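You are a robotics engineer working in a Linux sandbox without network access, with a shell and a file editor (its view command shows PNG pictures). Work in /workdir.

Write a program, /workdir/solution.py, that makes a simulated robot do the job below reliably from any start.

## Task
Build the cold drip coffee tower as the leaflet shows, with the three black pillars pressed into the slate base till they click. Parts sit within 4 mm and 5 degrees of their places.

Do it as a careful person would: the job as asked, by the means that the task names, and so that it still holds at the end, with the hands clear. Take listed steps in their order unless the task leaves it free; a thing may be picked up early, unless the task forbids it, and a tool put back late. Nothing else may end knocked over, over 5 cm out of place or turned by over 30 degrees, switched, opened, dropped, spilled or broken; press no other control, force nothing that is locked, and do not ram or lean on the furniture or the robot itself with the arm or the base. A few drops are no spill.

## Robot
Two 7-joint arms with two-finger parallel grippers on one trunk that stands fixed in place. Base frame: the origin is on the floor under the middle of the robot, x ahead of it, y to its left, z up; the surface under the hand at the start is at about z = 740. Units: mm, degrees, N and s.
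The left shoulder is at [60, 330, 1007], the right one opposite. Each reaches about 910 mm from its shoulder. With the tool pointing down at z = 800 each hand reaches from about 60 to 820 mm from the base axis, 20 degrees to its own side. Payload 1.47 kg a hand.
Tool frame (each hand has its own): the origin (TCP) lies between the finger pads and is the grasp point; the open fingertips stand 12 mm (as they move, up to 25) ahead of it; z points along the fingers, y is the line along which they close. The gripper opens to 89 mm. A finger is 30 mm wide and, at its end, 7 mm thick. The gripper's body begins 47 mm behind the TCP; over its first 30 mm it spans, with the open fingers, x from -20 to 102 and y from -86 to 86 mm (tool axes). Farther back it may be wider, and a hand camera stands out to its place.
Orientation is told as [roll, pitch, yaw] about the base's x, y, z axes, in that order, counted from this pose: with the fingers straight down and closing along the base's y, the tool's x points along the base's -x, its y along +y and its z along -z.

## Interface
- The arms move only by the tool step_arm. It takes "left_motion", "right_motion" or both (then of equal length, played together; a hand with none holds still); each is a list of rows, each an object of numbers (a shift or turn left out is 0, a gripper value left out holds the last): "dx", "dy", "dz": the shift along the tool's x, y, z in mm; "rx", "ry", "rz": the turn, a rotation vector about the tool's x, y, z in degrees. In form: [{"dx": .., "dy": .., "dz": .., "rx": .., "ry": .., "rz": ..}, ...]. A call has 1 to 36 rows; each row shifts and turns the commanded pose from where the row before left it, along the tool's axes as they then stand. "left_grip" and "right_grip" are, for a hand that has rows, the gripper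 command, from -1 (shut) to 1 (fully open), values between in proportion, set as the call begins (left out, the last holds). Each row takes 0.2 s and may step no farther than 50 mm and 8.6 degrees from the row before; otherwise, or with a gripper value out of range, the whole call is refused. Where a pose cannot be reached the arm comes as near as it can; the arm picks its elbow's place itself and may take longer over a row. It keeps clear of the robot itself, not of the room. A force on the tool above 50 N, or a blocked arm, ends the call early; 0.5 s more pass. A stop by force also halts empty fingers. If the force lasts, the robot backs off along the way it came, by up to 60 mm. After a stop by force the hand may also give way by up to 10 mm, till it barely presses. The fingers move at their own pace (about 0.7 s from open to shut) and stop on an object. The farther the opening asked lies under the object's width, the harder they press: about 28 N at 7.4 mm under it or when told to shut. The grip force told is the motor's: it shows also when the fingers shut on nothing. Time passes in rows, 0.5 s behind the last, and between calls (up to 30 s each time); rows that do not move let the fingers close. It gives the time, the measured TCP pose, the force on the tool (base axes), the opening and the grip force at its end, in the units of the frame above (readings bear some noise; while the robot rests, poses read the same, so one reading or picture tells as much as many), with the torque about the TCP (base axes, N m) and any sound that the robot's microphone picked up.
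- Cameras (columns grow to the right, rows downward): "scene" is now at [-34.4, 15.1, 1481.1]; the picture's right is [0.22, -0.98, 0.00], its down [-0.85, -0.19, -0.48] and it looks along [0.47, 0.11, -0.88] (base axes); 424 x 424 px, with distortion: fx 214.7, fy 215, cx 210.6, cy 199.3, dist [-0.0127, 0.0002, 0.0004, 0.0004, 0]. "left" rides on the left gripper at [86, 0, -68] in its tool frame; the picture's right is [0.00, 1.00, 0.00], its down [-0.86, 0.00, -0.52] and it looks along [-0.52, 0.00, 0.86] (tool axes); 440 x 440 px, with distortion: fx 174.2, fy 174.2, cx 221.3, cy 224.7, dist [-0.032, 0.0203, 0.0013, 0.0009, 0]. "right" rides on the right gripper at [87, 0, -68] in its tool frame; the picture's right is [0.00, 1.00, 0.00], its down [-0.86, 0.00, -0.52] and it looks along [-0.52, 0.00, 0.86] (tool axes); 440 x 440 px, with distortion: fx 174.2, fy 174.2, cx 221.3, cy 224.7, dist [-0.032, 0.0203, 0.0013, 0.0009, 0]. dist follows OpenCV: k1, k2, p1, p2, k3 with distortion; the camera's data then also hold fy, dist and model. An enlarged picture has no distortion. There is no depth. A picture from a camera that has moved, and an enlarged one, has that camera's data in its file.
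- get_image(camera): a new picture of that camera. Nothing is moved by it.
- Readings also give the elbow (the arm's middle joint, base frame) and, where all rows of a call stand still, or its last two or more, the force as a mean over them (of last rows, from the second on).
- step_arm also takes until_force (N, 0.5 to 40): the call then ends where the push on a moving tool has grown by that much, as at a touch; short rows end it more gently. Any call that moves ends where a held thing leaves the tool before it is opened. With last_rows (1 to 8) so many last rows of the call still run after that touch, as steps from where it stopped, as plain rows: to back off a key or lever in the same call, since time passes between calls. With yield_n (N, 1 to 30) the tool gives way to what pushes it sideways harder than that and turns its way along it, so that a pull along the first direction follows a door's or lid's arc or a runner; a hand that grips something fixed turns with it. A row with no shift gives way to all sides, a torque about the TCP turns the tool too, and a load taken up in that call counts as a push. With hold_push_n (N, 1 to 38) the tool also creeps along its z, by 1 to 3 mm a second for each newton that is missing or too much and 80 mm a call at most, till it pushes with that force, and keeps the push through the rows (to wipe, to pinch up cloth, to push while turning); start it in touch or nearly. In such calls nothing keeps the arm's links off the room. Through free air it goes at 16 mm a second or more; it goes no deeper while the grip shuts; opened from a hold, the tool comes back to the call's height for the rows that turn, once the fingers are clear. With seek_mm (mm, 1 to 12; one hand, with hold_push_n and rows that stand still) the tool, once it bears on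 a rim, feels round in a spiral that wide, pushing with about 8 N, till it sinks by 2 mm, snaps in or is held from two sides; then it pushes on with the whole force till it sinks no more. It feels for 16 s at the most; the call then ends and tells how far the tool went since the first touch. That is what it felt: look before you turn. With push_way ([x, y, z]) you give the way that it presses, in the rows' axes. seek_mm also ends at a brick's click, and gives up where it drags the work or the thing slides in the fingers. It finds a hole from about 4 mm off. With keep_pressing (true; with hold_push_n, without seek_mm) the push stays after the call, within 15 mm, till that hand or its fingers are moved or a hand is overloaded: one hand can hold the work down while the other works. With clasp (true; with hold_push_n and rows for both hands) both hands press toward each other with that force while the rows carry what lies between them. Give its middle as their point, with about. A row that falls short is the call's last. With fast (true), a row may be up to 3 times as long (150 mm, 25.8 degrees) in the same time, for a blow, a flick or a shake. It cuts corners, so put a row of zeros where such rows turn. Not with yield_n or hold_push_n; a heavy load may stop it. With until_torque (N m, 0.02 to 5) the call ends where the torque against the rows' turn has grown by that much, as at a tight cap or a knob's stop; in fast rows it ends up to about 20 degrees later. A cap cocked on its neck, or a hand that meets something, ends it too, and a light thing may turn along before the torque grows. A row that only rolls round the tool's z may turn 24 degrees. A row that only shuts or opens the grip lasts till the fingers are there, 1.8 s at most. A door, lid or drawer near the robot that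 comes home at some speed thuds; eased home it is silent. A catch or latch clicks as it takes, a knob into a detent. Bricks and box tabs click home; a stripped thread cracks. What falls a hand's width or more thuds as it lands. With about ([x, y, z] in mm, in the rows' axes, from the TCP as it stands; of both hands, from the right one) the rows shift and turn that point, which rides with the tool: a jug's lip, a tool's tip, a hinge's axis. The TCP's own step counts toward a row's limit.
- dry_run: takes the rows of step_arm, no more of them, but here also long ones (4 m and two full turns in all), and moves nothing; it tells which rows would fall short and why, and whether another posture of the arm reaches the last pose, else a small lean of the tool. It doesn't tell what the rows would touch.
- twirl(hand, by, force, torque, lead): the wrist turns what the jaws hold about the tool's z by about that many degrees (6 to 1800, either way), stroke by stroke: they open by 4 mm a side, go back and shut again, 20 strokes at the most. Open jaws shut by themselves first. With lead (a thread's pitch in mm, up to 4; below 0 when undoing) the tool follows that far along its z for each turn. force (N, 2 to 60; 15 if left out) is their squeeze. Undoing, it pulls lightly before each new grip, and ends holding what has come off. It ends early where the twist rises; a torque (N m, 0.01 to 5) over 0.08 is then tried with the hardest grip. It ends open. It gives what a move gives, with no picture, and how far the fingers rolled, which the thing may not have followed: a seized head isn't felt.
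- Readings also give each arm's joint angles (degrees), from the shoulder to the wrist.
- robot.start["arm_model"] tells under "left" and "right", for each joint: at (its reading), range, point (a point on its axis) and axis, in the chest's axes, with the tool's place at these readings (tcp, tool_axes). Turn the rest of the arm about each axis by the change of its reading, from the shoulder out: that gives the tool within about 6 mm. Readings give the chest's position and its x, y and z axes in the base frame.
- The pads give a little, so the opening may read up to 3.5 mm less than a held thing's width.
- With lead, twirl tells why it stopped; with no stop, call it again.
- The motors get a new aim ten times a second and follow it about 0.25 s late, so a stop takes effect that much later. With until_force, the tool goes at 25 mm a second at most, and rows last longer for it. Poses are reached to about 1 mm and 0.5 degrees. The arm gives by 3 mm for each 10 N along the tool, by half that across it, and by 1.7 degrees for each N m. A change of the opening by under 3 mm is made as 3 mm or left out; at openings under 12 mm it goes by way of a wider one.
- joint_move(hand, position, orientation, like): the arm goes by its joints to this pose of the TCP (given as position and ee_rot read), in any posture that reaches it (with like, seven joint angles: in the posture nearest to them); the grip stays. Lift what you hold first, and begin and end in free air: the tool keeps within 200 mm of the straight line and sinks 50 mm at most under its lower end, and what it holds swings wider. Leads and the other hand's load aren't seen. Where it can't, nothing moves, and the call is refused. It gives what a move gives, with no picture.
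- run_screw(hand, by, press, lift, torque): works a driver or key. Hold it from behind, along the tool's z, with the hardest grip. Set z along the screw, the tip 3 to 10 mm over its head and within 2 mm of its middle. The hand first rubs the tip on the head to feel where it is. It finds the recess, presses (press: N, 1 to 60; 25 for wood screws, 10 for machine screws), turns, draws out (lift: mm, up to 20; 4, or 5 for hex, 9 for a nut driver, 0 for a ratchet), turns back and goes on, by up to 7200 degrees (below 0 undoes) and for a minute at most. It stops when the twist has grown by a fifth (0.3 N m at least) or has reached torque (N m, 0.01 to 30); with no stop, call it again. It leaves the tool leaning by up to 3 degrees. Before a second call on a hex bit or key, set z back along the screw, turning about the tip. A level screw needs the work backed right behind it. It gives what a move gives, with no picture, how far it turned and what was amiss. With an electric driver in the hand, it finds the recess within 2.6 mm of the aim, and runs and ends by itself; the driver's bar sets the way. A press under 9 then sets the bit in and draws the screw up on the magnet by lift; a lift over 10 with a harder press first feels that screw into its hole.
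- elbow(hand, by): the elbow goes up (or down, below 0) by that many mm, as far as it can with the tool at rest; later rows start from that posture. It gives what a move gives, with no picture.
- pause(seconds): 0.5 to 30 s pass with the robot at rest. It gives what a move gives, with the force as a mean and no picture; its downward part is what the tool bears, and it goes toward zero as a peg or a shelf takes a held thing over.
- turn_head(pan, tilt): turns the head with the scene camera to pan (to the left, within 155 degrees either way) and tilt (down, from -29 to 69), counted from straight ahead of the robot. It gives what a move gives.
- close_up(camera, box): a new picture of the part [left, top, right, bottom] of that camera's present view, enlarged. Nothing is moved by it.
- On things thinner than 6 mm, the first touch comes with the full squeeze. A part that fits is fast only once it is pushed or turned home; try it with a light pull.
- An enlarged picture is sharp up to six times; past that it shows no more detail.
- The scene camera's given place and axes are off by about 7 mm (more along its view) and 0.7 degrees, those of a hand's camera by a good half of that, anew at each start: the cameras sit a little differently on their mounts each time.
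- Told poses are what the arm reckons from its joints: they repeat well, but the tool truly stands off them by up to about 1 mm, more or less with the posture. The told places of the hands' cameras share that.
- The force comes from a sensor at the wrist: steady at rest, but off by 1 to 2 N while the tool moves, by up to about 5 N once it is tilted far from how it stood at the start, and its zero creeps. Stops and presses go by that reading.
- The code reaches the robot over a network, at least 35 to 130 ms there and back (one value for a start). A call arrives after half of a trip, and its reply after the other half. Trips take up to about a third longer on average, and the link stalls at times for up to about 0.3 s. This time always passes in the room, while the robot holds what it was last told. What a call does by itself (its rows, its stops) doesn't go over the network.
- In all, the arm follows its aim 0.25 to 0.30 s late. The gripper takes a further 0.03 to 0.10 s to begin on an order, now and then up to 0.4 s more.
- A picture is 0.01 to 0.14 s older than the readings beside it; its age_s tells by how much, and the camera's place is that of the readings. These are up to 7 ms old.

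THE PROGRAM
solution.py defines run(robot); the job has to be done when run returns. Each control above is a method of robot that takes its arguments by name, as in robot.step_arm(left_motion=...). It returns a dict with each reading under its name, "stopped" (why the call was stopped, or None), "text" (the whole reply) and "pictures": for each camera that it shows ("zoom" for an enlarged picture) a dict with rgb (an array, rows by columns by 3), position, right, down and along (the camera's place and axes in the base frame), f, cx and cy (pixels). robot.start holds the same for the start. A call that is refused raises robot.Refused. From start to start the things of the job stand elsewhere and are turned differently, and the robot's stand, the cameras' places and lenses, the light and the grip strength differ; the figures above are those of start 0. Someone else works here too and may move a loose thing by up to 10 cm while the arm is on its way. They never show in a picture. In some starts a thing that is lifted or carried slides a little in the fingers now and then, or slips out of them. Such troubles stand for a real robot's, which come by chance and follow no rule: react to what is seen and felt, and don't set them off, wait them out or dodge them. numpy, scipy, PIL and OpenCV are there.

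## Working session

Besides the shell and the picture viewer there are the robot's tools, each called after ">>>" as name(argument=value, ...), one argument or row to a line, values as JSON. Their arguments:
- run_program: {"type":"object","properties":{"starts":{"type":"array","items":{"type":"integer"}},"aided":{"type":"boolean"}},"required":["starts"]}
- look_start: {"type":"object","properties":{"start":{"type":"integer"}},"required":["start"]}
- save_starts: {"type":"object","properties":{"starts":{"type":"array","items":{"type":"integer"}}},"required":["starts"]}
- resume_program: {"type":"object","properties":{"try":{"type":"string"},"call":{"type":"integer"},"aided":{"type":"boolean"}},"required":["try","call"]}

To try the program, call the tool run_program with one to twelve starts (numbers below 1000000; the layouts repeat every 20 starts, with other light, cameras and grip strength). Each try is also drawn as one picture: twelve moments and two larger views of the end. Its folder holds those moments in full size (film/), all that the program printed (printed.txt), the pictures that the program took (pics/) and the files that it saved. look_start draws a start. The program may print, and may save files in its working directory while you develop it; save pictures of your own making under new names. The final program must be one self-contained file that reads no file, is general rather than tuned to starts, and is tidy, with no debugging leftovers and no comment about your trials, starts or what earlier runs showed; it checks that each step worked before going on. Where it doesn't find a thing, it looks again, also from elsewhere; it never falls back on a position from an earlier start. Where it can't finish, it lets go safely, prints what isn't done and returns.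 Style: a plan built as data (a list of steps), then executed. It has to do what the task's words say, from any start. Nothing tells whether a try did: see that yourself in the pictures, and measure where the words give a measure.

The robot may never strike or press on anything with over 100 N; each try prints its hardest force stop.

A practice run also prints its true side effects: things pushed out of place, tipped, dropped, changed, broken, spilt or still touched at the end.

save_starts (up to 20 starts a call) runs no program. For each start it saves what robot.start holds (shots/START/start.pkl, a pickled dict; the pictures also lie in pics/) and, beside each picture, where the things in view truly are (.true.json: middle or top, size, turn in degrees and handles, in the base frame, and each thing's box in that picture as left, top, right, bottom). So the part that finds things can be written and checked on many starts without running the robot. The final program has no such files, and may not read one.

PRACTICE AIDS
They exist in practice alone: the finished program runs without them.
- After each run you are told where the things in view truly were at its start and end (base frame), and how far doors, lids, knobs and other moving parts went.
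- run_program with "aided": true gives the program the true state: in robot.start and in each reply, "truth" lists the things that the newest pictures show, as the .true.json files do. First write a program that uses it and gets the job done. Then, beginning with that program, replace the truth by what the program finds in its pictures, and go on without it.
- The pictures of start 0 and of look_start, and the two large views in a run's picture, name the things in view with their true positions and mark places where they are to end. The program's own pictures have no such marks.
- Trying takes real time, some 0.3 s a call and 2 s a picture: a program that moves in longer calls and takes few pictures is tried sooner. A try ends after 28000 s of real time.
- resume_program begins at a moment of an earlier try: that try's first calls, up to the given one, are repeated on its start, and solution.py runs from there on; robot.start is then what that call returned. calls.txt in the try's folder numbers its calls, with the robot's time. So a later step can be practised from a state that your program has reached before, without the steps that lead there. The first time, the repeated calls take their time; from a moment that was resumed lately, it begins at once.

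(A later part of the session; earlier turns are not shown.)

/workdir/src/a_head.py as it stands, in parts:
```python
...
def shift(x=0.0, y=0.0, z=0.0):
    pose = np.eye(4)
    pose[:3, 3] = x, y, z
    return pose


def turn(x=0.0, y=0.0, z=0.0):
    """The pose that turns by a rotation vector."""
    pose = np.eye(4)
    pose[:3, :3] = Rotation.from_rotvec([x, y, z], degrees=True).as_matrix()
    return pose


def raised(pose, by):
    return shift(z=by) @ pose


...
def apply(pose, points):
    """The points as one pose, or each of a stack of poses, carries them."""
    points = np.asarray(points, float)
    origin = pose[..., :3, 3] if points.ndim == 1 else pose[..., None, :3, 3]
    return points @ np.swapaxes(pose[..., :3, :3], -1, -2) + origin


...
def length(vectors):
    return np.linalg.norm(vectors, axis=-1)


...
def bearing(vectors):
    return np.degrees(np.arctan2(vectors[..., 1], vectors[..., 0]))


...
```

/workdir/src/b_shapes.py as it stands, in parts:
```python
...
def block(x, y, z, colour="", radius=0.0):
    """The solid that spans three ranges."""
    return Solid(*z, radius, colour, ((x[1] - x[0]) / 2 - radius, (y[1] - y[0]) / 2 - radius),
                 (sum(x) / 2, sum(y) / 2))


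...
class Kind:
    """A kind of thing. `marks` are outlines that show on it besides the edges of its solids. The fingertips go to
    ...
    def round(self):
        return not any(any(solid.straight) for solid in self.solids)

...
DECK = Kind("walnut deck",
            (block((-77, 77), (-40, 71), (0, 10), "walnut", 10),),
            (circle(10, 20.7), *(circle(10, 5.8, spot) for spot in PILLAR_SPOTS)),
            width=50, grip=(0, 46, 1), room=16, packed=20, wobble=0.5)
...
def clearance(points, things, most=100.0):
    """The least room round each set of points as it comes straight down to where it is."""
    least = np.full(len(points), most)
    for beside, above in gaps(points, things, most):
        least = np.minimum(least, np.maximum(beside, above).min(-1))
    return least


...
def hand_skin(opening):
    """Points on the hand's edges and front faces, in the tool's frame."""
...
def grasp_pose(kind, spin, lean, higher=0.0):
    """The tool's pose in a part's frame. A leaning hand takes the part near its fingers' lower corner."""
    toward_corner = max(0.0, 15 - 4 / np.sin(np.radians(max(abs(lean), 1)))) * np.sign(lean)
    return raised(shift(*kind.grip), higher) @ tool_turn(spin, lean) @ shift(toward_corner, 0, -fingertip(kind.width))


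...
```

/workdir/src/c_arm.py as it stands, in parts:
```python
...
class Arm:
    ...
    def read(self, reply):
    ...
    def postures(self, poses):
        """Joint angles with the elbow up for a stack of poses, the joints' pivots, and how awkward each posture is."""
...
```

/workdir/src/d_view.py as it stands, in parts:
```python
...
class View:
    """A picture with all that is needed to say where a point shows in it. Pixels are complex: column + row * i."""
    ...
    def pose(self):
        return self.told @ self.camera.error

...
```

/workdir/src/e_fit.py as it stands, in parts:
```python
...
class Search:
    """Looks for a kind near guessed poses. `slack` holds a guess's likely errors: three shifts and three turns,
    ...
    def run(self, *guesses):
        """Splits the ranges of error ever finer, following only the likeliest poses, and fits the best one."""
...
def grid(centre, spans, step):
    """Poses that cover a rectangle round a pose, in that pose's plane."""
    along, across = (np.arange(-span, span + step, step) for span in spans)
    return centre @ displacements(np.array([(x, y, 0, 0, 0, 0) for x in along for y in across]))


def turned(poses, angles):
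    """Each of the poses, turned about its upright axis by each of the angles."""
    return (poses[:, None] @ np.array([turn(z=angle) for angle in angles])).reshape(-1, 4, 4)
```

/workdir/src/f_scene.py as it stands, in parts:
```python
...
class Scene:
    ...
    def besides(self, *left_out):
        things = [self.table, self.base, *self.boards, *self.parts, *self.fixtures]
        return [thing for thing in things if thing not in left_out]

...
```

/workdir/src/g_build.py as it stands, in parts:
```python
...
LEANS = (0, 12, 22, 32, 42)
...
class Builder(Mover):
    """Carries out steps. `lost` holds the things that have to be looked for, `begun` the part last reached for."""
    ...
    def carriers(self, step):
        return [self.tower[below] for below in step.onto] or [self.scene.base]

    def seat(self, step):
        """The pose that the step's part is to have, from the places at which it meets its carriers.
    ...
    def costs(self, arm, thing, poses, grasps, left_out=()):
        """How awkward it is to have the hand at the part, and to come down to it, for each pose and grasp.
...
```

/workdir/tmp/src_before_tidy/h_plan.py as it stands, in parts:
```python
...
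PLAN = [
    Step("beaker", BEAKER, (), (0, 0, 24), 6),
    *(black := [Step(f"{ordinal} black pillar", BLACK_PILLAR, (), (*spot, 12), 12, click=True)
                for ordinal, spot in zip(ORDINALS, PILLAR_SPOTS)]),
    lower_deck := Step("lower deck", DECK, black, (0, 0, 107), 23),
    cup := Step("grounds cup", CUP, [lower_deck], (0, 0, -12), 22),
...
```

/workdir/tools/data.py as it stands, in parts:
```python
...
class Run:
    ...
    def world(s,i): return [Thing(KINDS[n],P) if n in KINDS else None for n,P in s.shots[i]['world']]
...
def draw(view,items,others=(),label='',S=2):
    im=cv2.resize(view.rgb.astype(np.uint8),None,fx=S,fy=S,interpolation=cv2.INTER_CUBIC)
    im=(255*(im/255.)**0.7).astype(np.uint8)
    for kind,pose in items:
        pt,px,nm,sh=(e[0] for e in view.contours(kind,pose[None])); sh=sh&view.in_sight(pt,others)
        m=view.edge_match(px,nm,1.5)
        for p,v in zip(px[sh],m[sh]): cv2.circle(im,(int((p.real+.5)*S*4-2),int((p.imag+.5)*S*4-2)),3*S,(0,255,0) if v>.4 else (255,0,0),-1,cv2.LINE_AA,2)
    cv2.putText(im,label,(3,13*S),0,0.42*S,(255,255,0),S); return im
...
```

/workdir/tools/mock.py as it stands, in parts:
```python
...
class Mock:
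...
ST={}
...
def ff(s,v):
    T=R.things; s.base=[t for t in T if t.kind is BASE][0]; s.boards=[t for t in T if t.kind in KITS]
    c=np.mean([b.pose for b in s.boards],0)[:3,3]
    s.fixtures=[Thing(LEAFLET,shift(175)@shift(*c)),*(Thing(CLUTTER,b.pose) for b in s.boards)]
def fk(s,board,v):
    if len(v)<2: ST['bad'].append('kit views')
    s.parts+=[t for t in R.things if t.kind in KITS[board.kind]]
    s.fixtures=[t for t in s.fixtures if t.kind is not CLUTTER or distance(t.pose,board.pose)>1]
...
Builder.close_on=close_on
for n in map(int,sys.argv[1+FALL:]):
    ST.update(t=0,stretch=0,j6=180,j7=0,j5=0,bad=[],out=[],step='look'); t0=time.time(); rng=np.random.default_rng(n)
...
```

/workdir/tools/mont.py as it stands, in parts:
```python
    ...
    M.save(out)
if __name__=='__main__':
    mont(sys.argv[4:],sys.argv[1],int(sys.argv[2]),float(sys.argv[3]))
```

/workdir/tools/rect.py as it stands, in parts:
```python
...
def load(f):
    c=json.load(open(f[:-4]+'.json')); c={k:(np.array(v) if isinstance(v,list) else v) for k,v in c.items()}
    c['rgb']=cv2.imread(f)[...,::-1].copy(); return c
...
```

View /workdir/tmp/m.png

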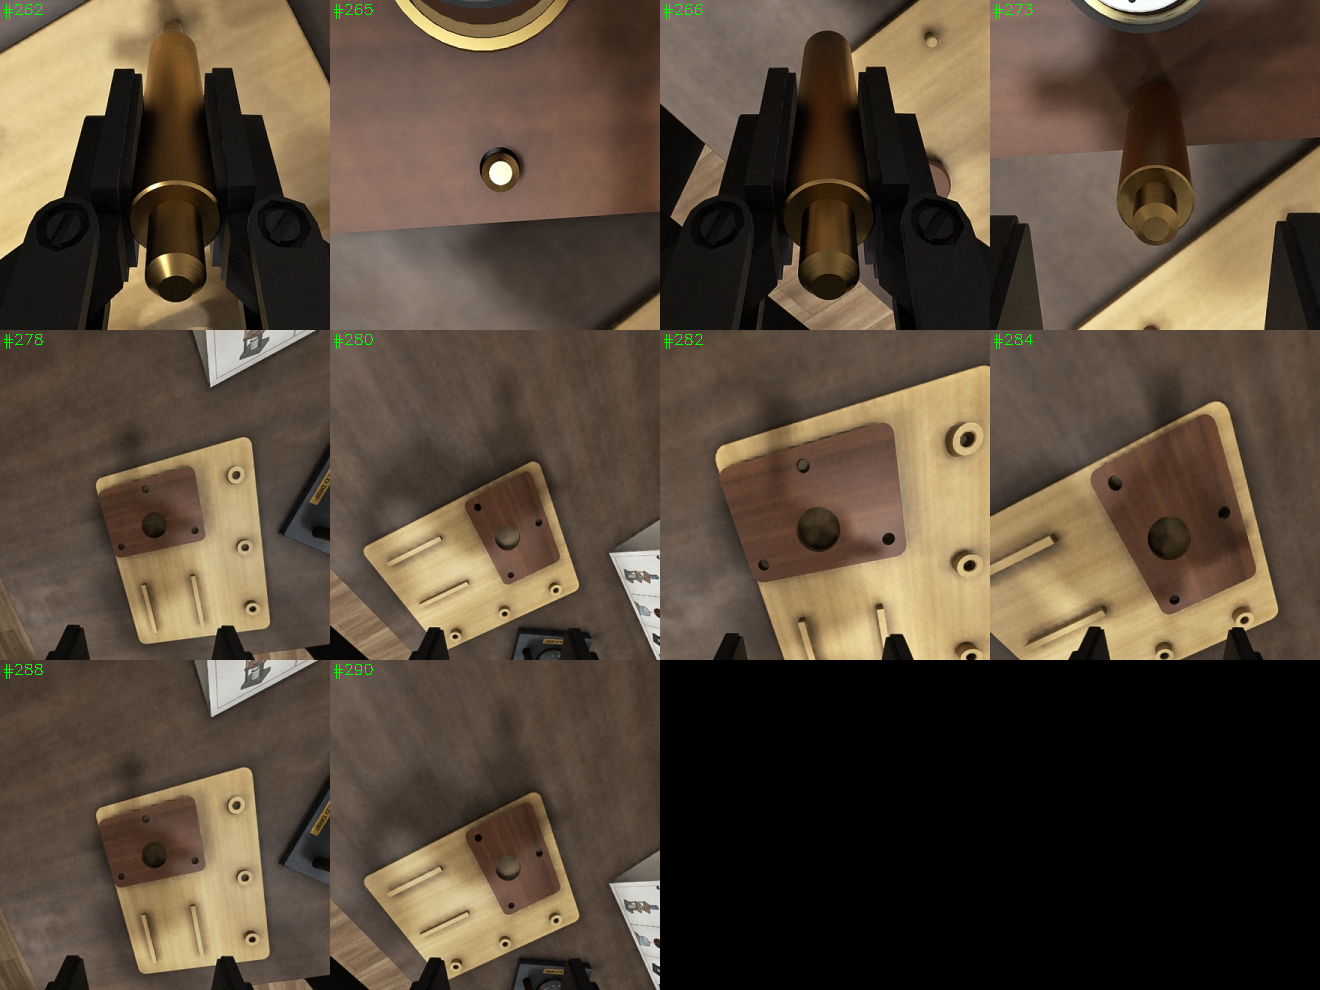

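```bash
cd /workdir && cat > tmp/w3.py <<'E'
"""planner margins for a step: w3.py layout"""
import sys
src0=open('tools/mock.py').read(); exec(src0[:src0.index('for n in map(int')])
np.set_printoptions(suppress=True,precision=1,linewidth=200)
def setup(n,upto):
    global R
    R=Mock(n); b=Builder(R); s=b.scene; ff(s,None); ST['bad']=[]
    for bd in s.boards: fk(s,bd,[1,1])
    for step in PLAN[:upto]:
        t=[p for p in s.parts if p.kind is step.kind and p not in b.tower.values()][0]
        t.pose=b.seat(step); b.tower[step]=t
    return b
if __name__=='__main__':
  n=int(sys.argv[1]); b=setup(n,10); step=PLAN[10]
  for thing in [p for p in b.scene.parts if p.kind is DECK and p not in b.tower.values()]:
    for arm in b.arms:
        for lean,spin in product(LEANS,(0,180)):
            g=grasp_pose(DECK,spin,lean)[None]
            out=[]
            for P,lo in ((thing.pose,()),(b.seat(step),b.carriers(step))):
                T=P@g; q,piv,st=arm.postures(T); q2,_,st2=arm.postures(raised(T,60))
                room=clearance(apply(T,hand_skin(66)),b.scene.besides(thing,*lo),20)
                out+=[f'| cost {b.costs(arm,thing,P,g,lo)[0]:.1f} st {st[0]:.1f} {st2[0]:.1f} room {room[0]:.1f} stretch {length(piv[0,5]-arm.shoulder):.0f} q {q[0].round()[3:]}']
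            print(arm.side,lean,spin,*out)
  print(arm.limits.T)
E
python3 tmp/w3.py 7
```

```text
left 0 0 | cost 9.6 st 0.0 0.0 room 4.5 stretch 522 q [  96.    0.   47. -104.] | cost 4.3 st 4.3 4.3 room 20.0 stretch 489 q [105.   0.  67. 166.]
left 0 180 | cost 9.6 st 0.0 0.0 room 4.5 stretch 522 q [96.  0. 47. 76.] | cost 0.0 st 0.0 0.0 room 20.0 stretch 489 q [105.   0.  67. -14.]
left 12 0 | cost 10.3 st 0.1 0.1 room 4.0 stretch 540 q [  91.   14.   54. -117.] | cost 4.8 st 4.8 4.7 room 20.0 stretch 544 q [ 89.  -3.  84. 168.]
left 12 180 | cost 9.2 st 0.1 0.1 room 5.0 stretch 512 q [ 99. -17.  44.  92.] | cost 0.0 st 0.0 0.0 room 20.0 stretch 433 q [120.   4.  50. -17.]
left 22 0 | cost 11.0 st 0.3 0.2 room 3.6 stretch 556 q [  85.   23.   62. -125.] | cost 5.8 st 5.0 5.8 room 20.0 stretch 584 q [ 75.  -4.  98. 169.]
left 22 180 | cost 9.3 st 0.5 0.4 room 5.2 stretch 511 q [ 99. -31.  46. 105.] | cost 0.2 st 0.2 0.0 room 20.0 stretch 391 q [129.  10.  36. -23.]
left 32 0 | cost 11.6 st 0.5 0.4 room 3.3 stretch 575 q [  78.   31.   71. -130.] | cost inf st 7.7 inf room 20.0 stretch 623 q [ 56.  -6. 114. 168.]
left 32 180 | cost 9.4 st 0.9 0.8 room 5.5 stretch 513 q [ 99. -44.  50. 116.] | cost 2.5 st 2.5 0.6 room 20.0 stretch 351 q [138.  21.  22. -33.]
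left 42 0 | cost inf st 0.7 0.7 room 0.3 stretch 595 q [  70.   37.   81. -133.] | cost inf st inf inf room 20.0 stretch 648 q [ 15. -10. 143. 165.]
left 42 180 | cost inf st 1.4 1.2 room 0.3 stretch 518 q [ 97. -53.  56. 126.] | cost 7.4 st 7.4 3.6 room 20.0 stretch 326 q [143.  49.  10. -57.]
right 0 0 | cost inf st inf inf room 4.5 stretch 648 q [ 15.  23. 139. 148.] | cost inf st 2.5 inf room 20.0 stretch 622 q [ 56.   0.  82. -99.]
right 0 180 | cost inf st inf inf room 4.5 stretch 648 q [ 15.  10. 139. -22.] | cost inf st 2.5 inf room 20.0 stretch 622 q [56.  0. 82. 81.]
right 12 0 | cost inf st inf inf room 4.0 stretch 648 q [ 15. -29. 153. 114.] | cost inf st 4.3 inf room 20.0 stretch 631 q [  50.   12.   88. -104.]
right 12 180 | cost inf st inf inf room 5.0 stretch 648 q [ 15.  18. 126. -14.] | cost 5.4 st 1.4 5.4 room 20.0 stretch 613 q [ 61. -12.  79.  88.]
right 22 0 | cost inf st inf inf room 3.6 stretch 648 q [ 15. -48. 164. 101.] | cost inf st 6.3 inf room 20.0 stretch 639 q [  43.   21.   94. -107.]
right 22 180 | cost inf st inf inf room 5.2 stretch 648 q [ 15.  17. 112. -37.] | cost 4.3 st 1.1 4.3 room 20.0 stretch 609 q [ 64. -22.  79.  94.]
right 32 0 | cost inf st inf inf room 3.3 stretch 648 q [ 15. -57. 165.  96.] | cost inf st inf inf room 20.0 stretch 647 q [  31.   30.  102. -107.]
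right 32 180 | cost inf st inf inf room 5.5 stretch 648 q [ 15.  17. 100. -28.] | cost 3.5 st 1.1 3.5 room 20.0 stretch 605 q [ 65. -33.  79. 100.]
right 42 0 | cost inf st inf inf room 0.3 stretch 648 q [ 15. -65. 165.  99.] | cost inf st inf inf room 20.0 stretch 648 q [  15.   40.  110. -105.]
right 42 180 | cost inf st inf inf room 0.3 stretch 648 q [ 15.  16.  85. -22.] | cost 3.1 st 1.3 3.1 room 20.0 stretch 603 q [ 66. -42.  82. 105.]
[[-175. -116. -175.   -3. -175.  -95. -175.]
 [ 175.  118.  175.  181.  175.  178.  175.]]
```

```bash
cd /workdir && cat > tmp/w4.py <<'E'
exec(open('tmp/w3.py').read().split("if __name__")[0])
for n in range(20):
    b=setup(n,10); step=PLAN[10]; s=b.scene
    decks=[p for p in R.things if p.kind is DECK]
    R2=Mock(n); far=max((p for p in R2.things if p.kind is DECK),key=lambda p:p.pose[0,3])
    pts=apply(far.pose@grasp_pose(DECK,180,0)[None],hand_skin(66))
    L=[t for t in R2.truth if 'leaf' in t['name']]
    print(n,'leaflet zone',clearance(pts,s.fixtures[:1],99).round(1),'zone x',s.fixtures[0].pose[0,3].round(),'deck',far.pose[:3,3].round(),'boards',[bd.pose[:2,3].round().tolist() for bd in s.boards],[(t['centre'],t['yaw']) for t in L[:1]])
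E
python3 tmp/w4.py 0; python3 - <<'E'
import pickle,glob,numpy as np
for f in sorted(glob.glob('/workdir/runs/01[79]_*/log.txt')):
    L=[l.strip()[:110] for l in open(f) if 'see[1]' in l and 'board' in l]
    print(f[14:27],[l.split(' at ')[1].split(' tilt')[0] for l in L])
E
```

```text
0 leaflet zone [11.5] zone x 696.0 deck [588. 465. 760.] boards [[521.0, -105.0], [521.0, 425.0]] []
1 leaflet zone [11.5] zone x 746.0 deck [638. 465. 760.] boards [[571.0, -105.0], [571.0, 425.0]] []
2 leaflet zone [11.5] zone x 796.0 deck [688. 515. 760.] boards [[621.0, -55.0], [621.0, 475.0]] []
3 leaflet zone [20.1] zone x 766.0 deck [645. 367. 760.] boards [[601.0, -202.0], [582.0, 321.0]] []
4 leaflet zone [11.5] zone x 696.0 deck [588. 365. 760.] boards [[521.0, -205.0], [521.0, 325.0]] []
5 leaflet zone [11.5] zone x 696.0 deck [588. 465. 760.] boards [[521.0, 425.0], [521.0, -105.0]] []
6 leaflet zone [12.5] zone x 796.0 deck [687. 421. 760.] boards [[622.0, 379.0], [621.0, -155.0]] []
7 leaflet zone [4.5] zone x 700.0 deck [599. 458. 760.] boards [[521.0, -105.0], [530.0, 420.0]] []
8 leaflet zone [20.1] zone x 706.0 deck [583. 413. 760.] boards [[544.0, -157.0], [517.0, 371.0]] []
9 leaflet zone [17.] zone x 698.0 deck [583. 367. 760.] boards [[520.0, 322.0], [525.0, -207.0]] []
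10 leaflet zone [12.3] zone x 798.0 deck [688. 415. 760.] boards [[622.0, -151.0], [623.0, 372.0]] []
11 leaflet zone [11.5] zone x 696.0 deck [588. 415. 760.] boards [[521.0, -155.0], [521.0, 375.0]] []
12 leaflet zone [7.] zone x 700.0 deck [596. 425. 760.] boards [[521.0, -155.0], [530.0, 384.0]] []
13 leaflet zone [11.7] zone x 748.0 deck [639. 516. 760.] boards [[571.0, -55.0], [575.0, 472.0]] []
14 leaflet zone [15.2] zone x 696.0 deck [583. 364. 760.] boards [[520.0, 319.0], [521.0, -205.0]] []
15 leaflet zone [11.5] zone x 746.0 deck [638. 465. 760.] boards [[571.0, -105.0], [571.0, 425.0]] []
16 leaflet zone [13.5] zone x 744.0 deck [634. 367. 760.] boards [[568.0, 325.0], [571.0, -205.0]] []
17 leaflet zone [20.1] zone x 699.0 deck [579. 366. 760.] boards [[533.0, -202.0], [515.0, 322.0]] []
18 leaflet zone [11.5] zone x 696.0 deck [588. 465. 760.] boards [[521.0, -105.0], [521.0, 425.0]] []
19 leaflet zone [11.5] zone x 746.0 deck [638. 365. 760.] boards [[571.0, 325.0], [571.0, -205.0]] []
017_start1001 ['[ 567.4 -102.8  744.1]', '[573.1 427.8 736.5]']
017_start1002 ['[622.4 -56.1 745.8]', '[627.3 477.8 745.8]']
017_start1004 ['[ 525.8 -208.4  744.6]', '[523.3 316.7 748.8]']
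017_start1006 ['[ 623.7 -154.   744.2]', '[ 338.3 -176.8  748.6]']
017_start1007 ['[ 519.3 -108.2  741.2]', '[525.7 423.1 746.6]']
017_start1009 ['[ 526.1 -208.2  739.4]', '[522.  326.4 743.3]']
017_start1013 ['[577.6 -54.  738.8]', '[580.4 474.9 740.9]']
017_start1016 ['[ 569.3 -209.2  741.6]', '[562.7 321.6 742.3]']
019_start1040 ['[ 522.1 -107.   743.2]', '[525.3 427.4 748.2]']
019_start1043 ['[575.6 321.6 744.4]', '[ 598.1 -205.6  741.8]']
019_start1045 ['[ 520.5 -100.7  744.6]', '[520.9 429.2 739.6]']
019_start1048 ['[ 547.9 -151.   748.1]', '[516.3 372.2 742.2]']
019_start1050 ['[ 626.3 -155.5  741.8]', '[631.5 366.5 742.8]']
019_start1051 ['[ 522.8 -153.2  743.4]', '[523.5 377.1 742.4]']
019_start1052 ['[ 525.3 -156.9  742.2]', '[530.4 387.7 742.4]']
019_start1054 ['[519.9 320.2 745.3]', '[ 520.6 -205.7  744.2]']
019_start1055 ['[ 564.8 -105.5  739. ]', '[564.9 427.9 741.5]']
019_start1057 ['[ 531.  -199.5  746.1]', '[514.5 320.  740.3]']
019_start1058 ['[ 522.9 -104.7  745.8]', '[518.3 428.1 748.8]']
019_start1059 ['[573.2 322.3 745.8]', '[ 571.  -210.5  746.3]']
```

```bash
cd /workdir && cat > tmp/w5.py <<'E'
import pickle,glob,cv2,numpy as np
ims=[]
for f in ['017_start1007','019_start1043','019_start1052','017_start1002','019_start1054','019_start1058']:
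    d=pickle.load(open(f'runs/{f}/data.pkl','rb'))['shots']
    for i in (0,1):
        im=cv2.resize(d[i]['pic']['rgb'],(330,330),interpolation=cv2.INTER_AREA); cv2.putText(im,f[-4:],(2,12),0,0.45,(0,255,0),1); ims.append(im)
cv2.imwrite('tmp/m.png',np.vstack([np.hstack(ims[i:i+4]) for i in range(0,12,4)])[...,::-1])
E
python3 tmp/w5.py
```

```text
(no output)
```

View /workdir/tmp/m.png

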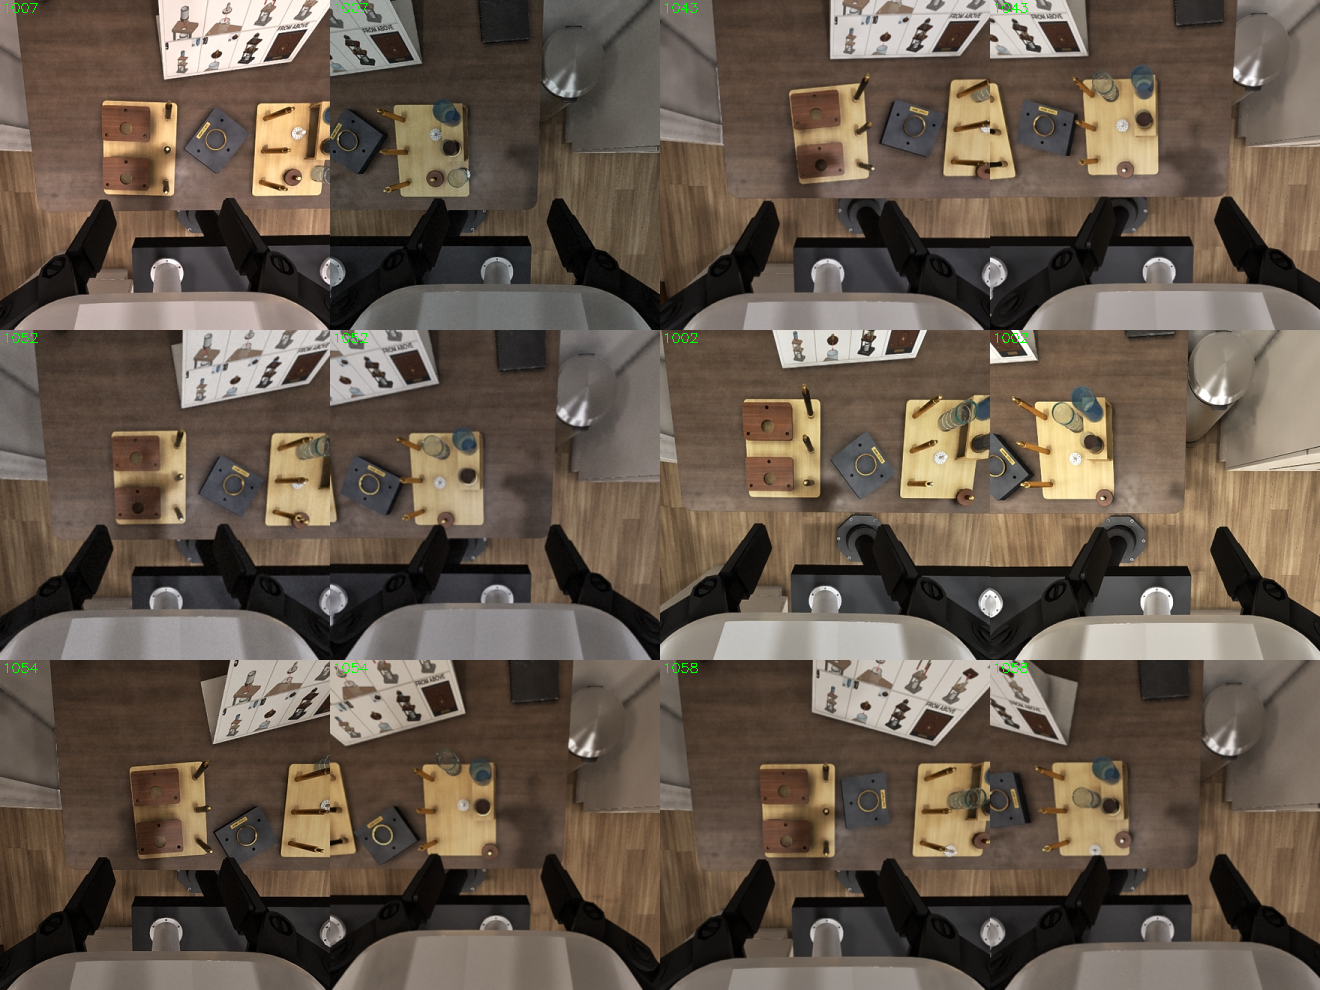

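```bash
cd /workdir && cat > tmp/w6.py <<'E'
exec(open('tools/data.py').read())
SHEET=Kind("leaflet",(block((0,297),(-210,210),(0,1),"white"),))
ims=[]
for f in sorted(glob.glob('runs/01[79]_*'))[int(sys.argv[1])::2]:
    R=Run(f[5:]); 
    for c in R.cams.values(): c.error=np.eye(4)
    views=[]
    for i in (0,1):
        h=R.shots[i]; R.arms[h['side']].opening=h['opening']; views.append(View(R.cams[h['side']],h['pic']))
    W=R.world(20); between=shift(*np.mean([w.pose[:3,3] for w in W[1:3]],0))
    t0=time.time()
    guesses=turned(grid(shift(280)@between,(130,250),16),range(-30,31,3))@turn(y=-62)
    m=Search(SHEET,views,(4,4,1,0,0,0.8)).run(*guesses)
    print(f[5:],f'{m.share:.2f} {m.seen} {m.colour:.2f}',(m.pose[:3,3]-between[:3,3]).round(),bearing(m.pose[:3,0]).round(1),'corners',(apply(m.pose,[(0,-210,0),(0,210,0)])-between[:3,3])[:,0].round(),f'{time.time()-t0:.0f}s',flush=True)
    ims+=[draw(v,[(SHEET,m.pose)],label=f[-4:],S=1)[:220] for v in views]
cv2.imwrite(f'tmp/m{sys.argv[1]}.png',np.vstack([np.hstack(ims[i:i+4]) for i in range(0,20,4)])[...,::-1])
E
python3 tmp/w6.py 0 > tmp/o0.txt & python3 tmp/w6.py 1 > tmp/o1.txt; wait; cat tmp/o0.txt tmp/o1.txt
```

```text
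numpy/_core/fromnumeric.py:3860: RuntimeWarning: Mean of empty slice.
  return _methods._mean(a, axis=axis, dtype=dtype,
numpy/_core/_methods.py:144: RuntimeWarning: invalid value encountered in scalar divide
  ret = ret.dtype.type(ret / rcount)
numpy/_core/fromnumeric.py:3860: RuntimeWarning: Mean of empty slice.
  return _methods._mean(a, axis=axis, dtype=dtype,
numpy/_core/_methods.py:144: RuntimeWarning: invalid value encountered in scalar divide
  ret = ret.dtype.type(ret / rcount)
Traceback (most recent call last):
  File "/workdir/tmp/w6.py", line 13, in <module>
    m=Search(SHEET,views,(4,4,1,0,0,0.8)).run(*guesses)
  File "/workdir/src/e_fit.py", line 66, in run
    return self.fit(guesses[0], amounts[0])
           ~~~~~~~~^^^^^^^^^^^^^^^^^^^^^^^^
  File "/workdir/src/e_fit.py", line 96, in fit
    return Match(pose[0], sum(matched) / (len(matched) + 5), len(matched), self.colour_scores(pose, 0)[0])
                                                                           ~~~~~~~~~~~~~~~~~~~~~~~~~~~^^^
IndexError: invalid index to scalar variable.
Traceback (most recent call last):
  File "/workdir/tmp/w6.py", line 13, in <module>
    m=Search(SHEET,views,(4,4,1,0,0,0.8)).run(*guesses)
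  File "/workdir/src/e_fit.py", line 66, in run
    return self.fit(guesses[0], amounts[0])
           ~~~~~~~~^^^^^^^^^^^^^^^^^^^^^^^^
  File "/workdir/src/e_fit.py", line 96, in fit
    return Match(pose[0], sum(matched) / (len(matched) + 5), len(matched), self.colour_scores(pose, 0)[0])
                                                                           ~~~~~~~~~~~~~~~~~~~~~~~~~~~^^^
IndexError: invalid index to scalar variable.
```

View /workdir/tmp/m0.png

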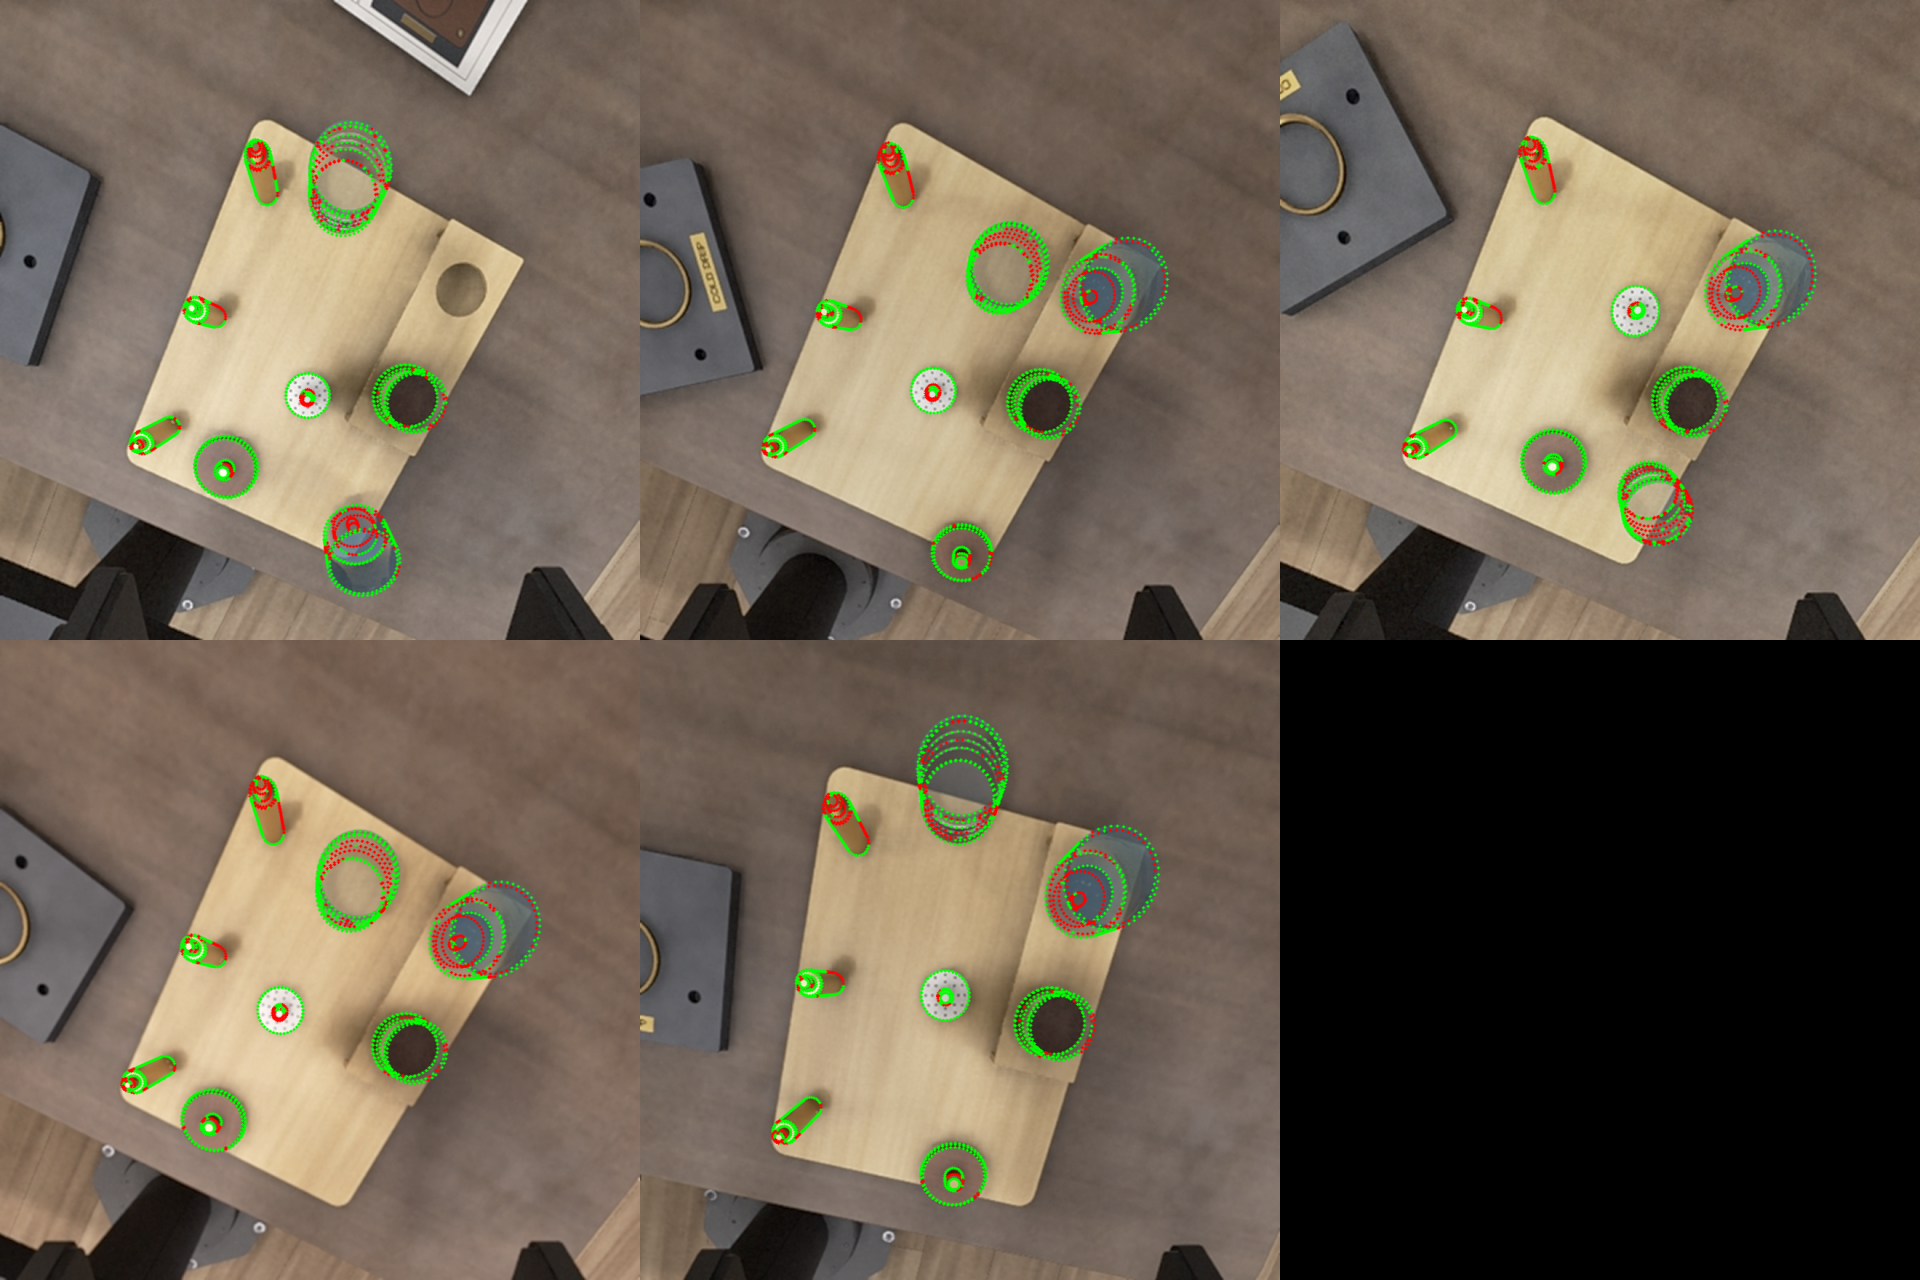

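```bash
cd /workdir && ls && wc -l src/*.py solution.py && cmp solution.py tmp/solution_020.py && echo same && cat tmp/w6.py
```

```text
pics
runs
shots
solution.py
src
start0
tmp
tools
   108 src/a_head.py
   331 src/b_shapes.py
   190 src/c_arm.py
   112 src/d_view.py
   107 src/e_fit.py
   172 src/f_scene.py
   460 src/g_build.py
    46 src/h_plan.py
  1540 solution.py
  3066 total
same
exec(open('tools/data.py').read())
SHEET=Kind("leaflet",(block((0,297),(-210,210),(0,1),"white"),))
ims=[]
for f in sorted(glob.glob('runs/01[79]_*'))[int(sys.argv[1])::2]:
    R=Run(f[5:]); 
    for c in R.cams.values(): c.error=np.eye(4)
    views=[]
    for i in (0,1):
        h=R.shots[i]; R.arms[h['side']].opening=h['opening']; views.append(View(R.cams[h['side']],h['pic']))
    W=R.world(20); between=shift(*np.mean([w.pose[:3,3] for w in W[1:3]],0))
    t0=time.time()
    guesses=turned(grid(shift(280)@between,(130,250),16),range(-30,31,3))@turn(y=-62)
    m=Search(SHEET,views,(4,4,1,0,0,0.8)).run(*guesses)
    print(f[5:],f'{m.share:.2f} {m.seen} {m.colour:.2f}',(m.pose[:3,3]-between[:3,3]).round(),bearing(m.pose[:3,0]).round(1),'corners',(apply(m.pose,[(0,-210,0),(0,210,0)])-between[:3,3])[:,0].round(),f'{time.time()-t0:.0f}s',flush=True)
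    ims+=[draw(v,[(SHEET,m.pose)],label=f[-4:],S=1)[:220] for v in views]
cv2.imwrite(f'tmp/m{sys.argv[1]}.png',np.vstack([np.hstack(ims[i:i+4]) for i in range(0,20,4)])[...,::-1])
```

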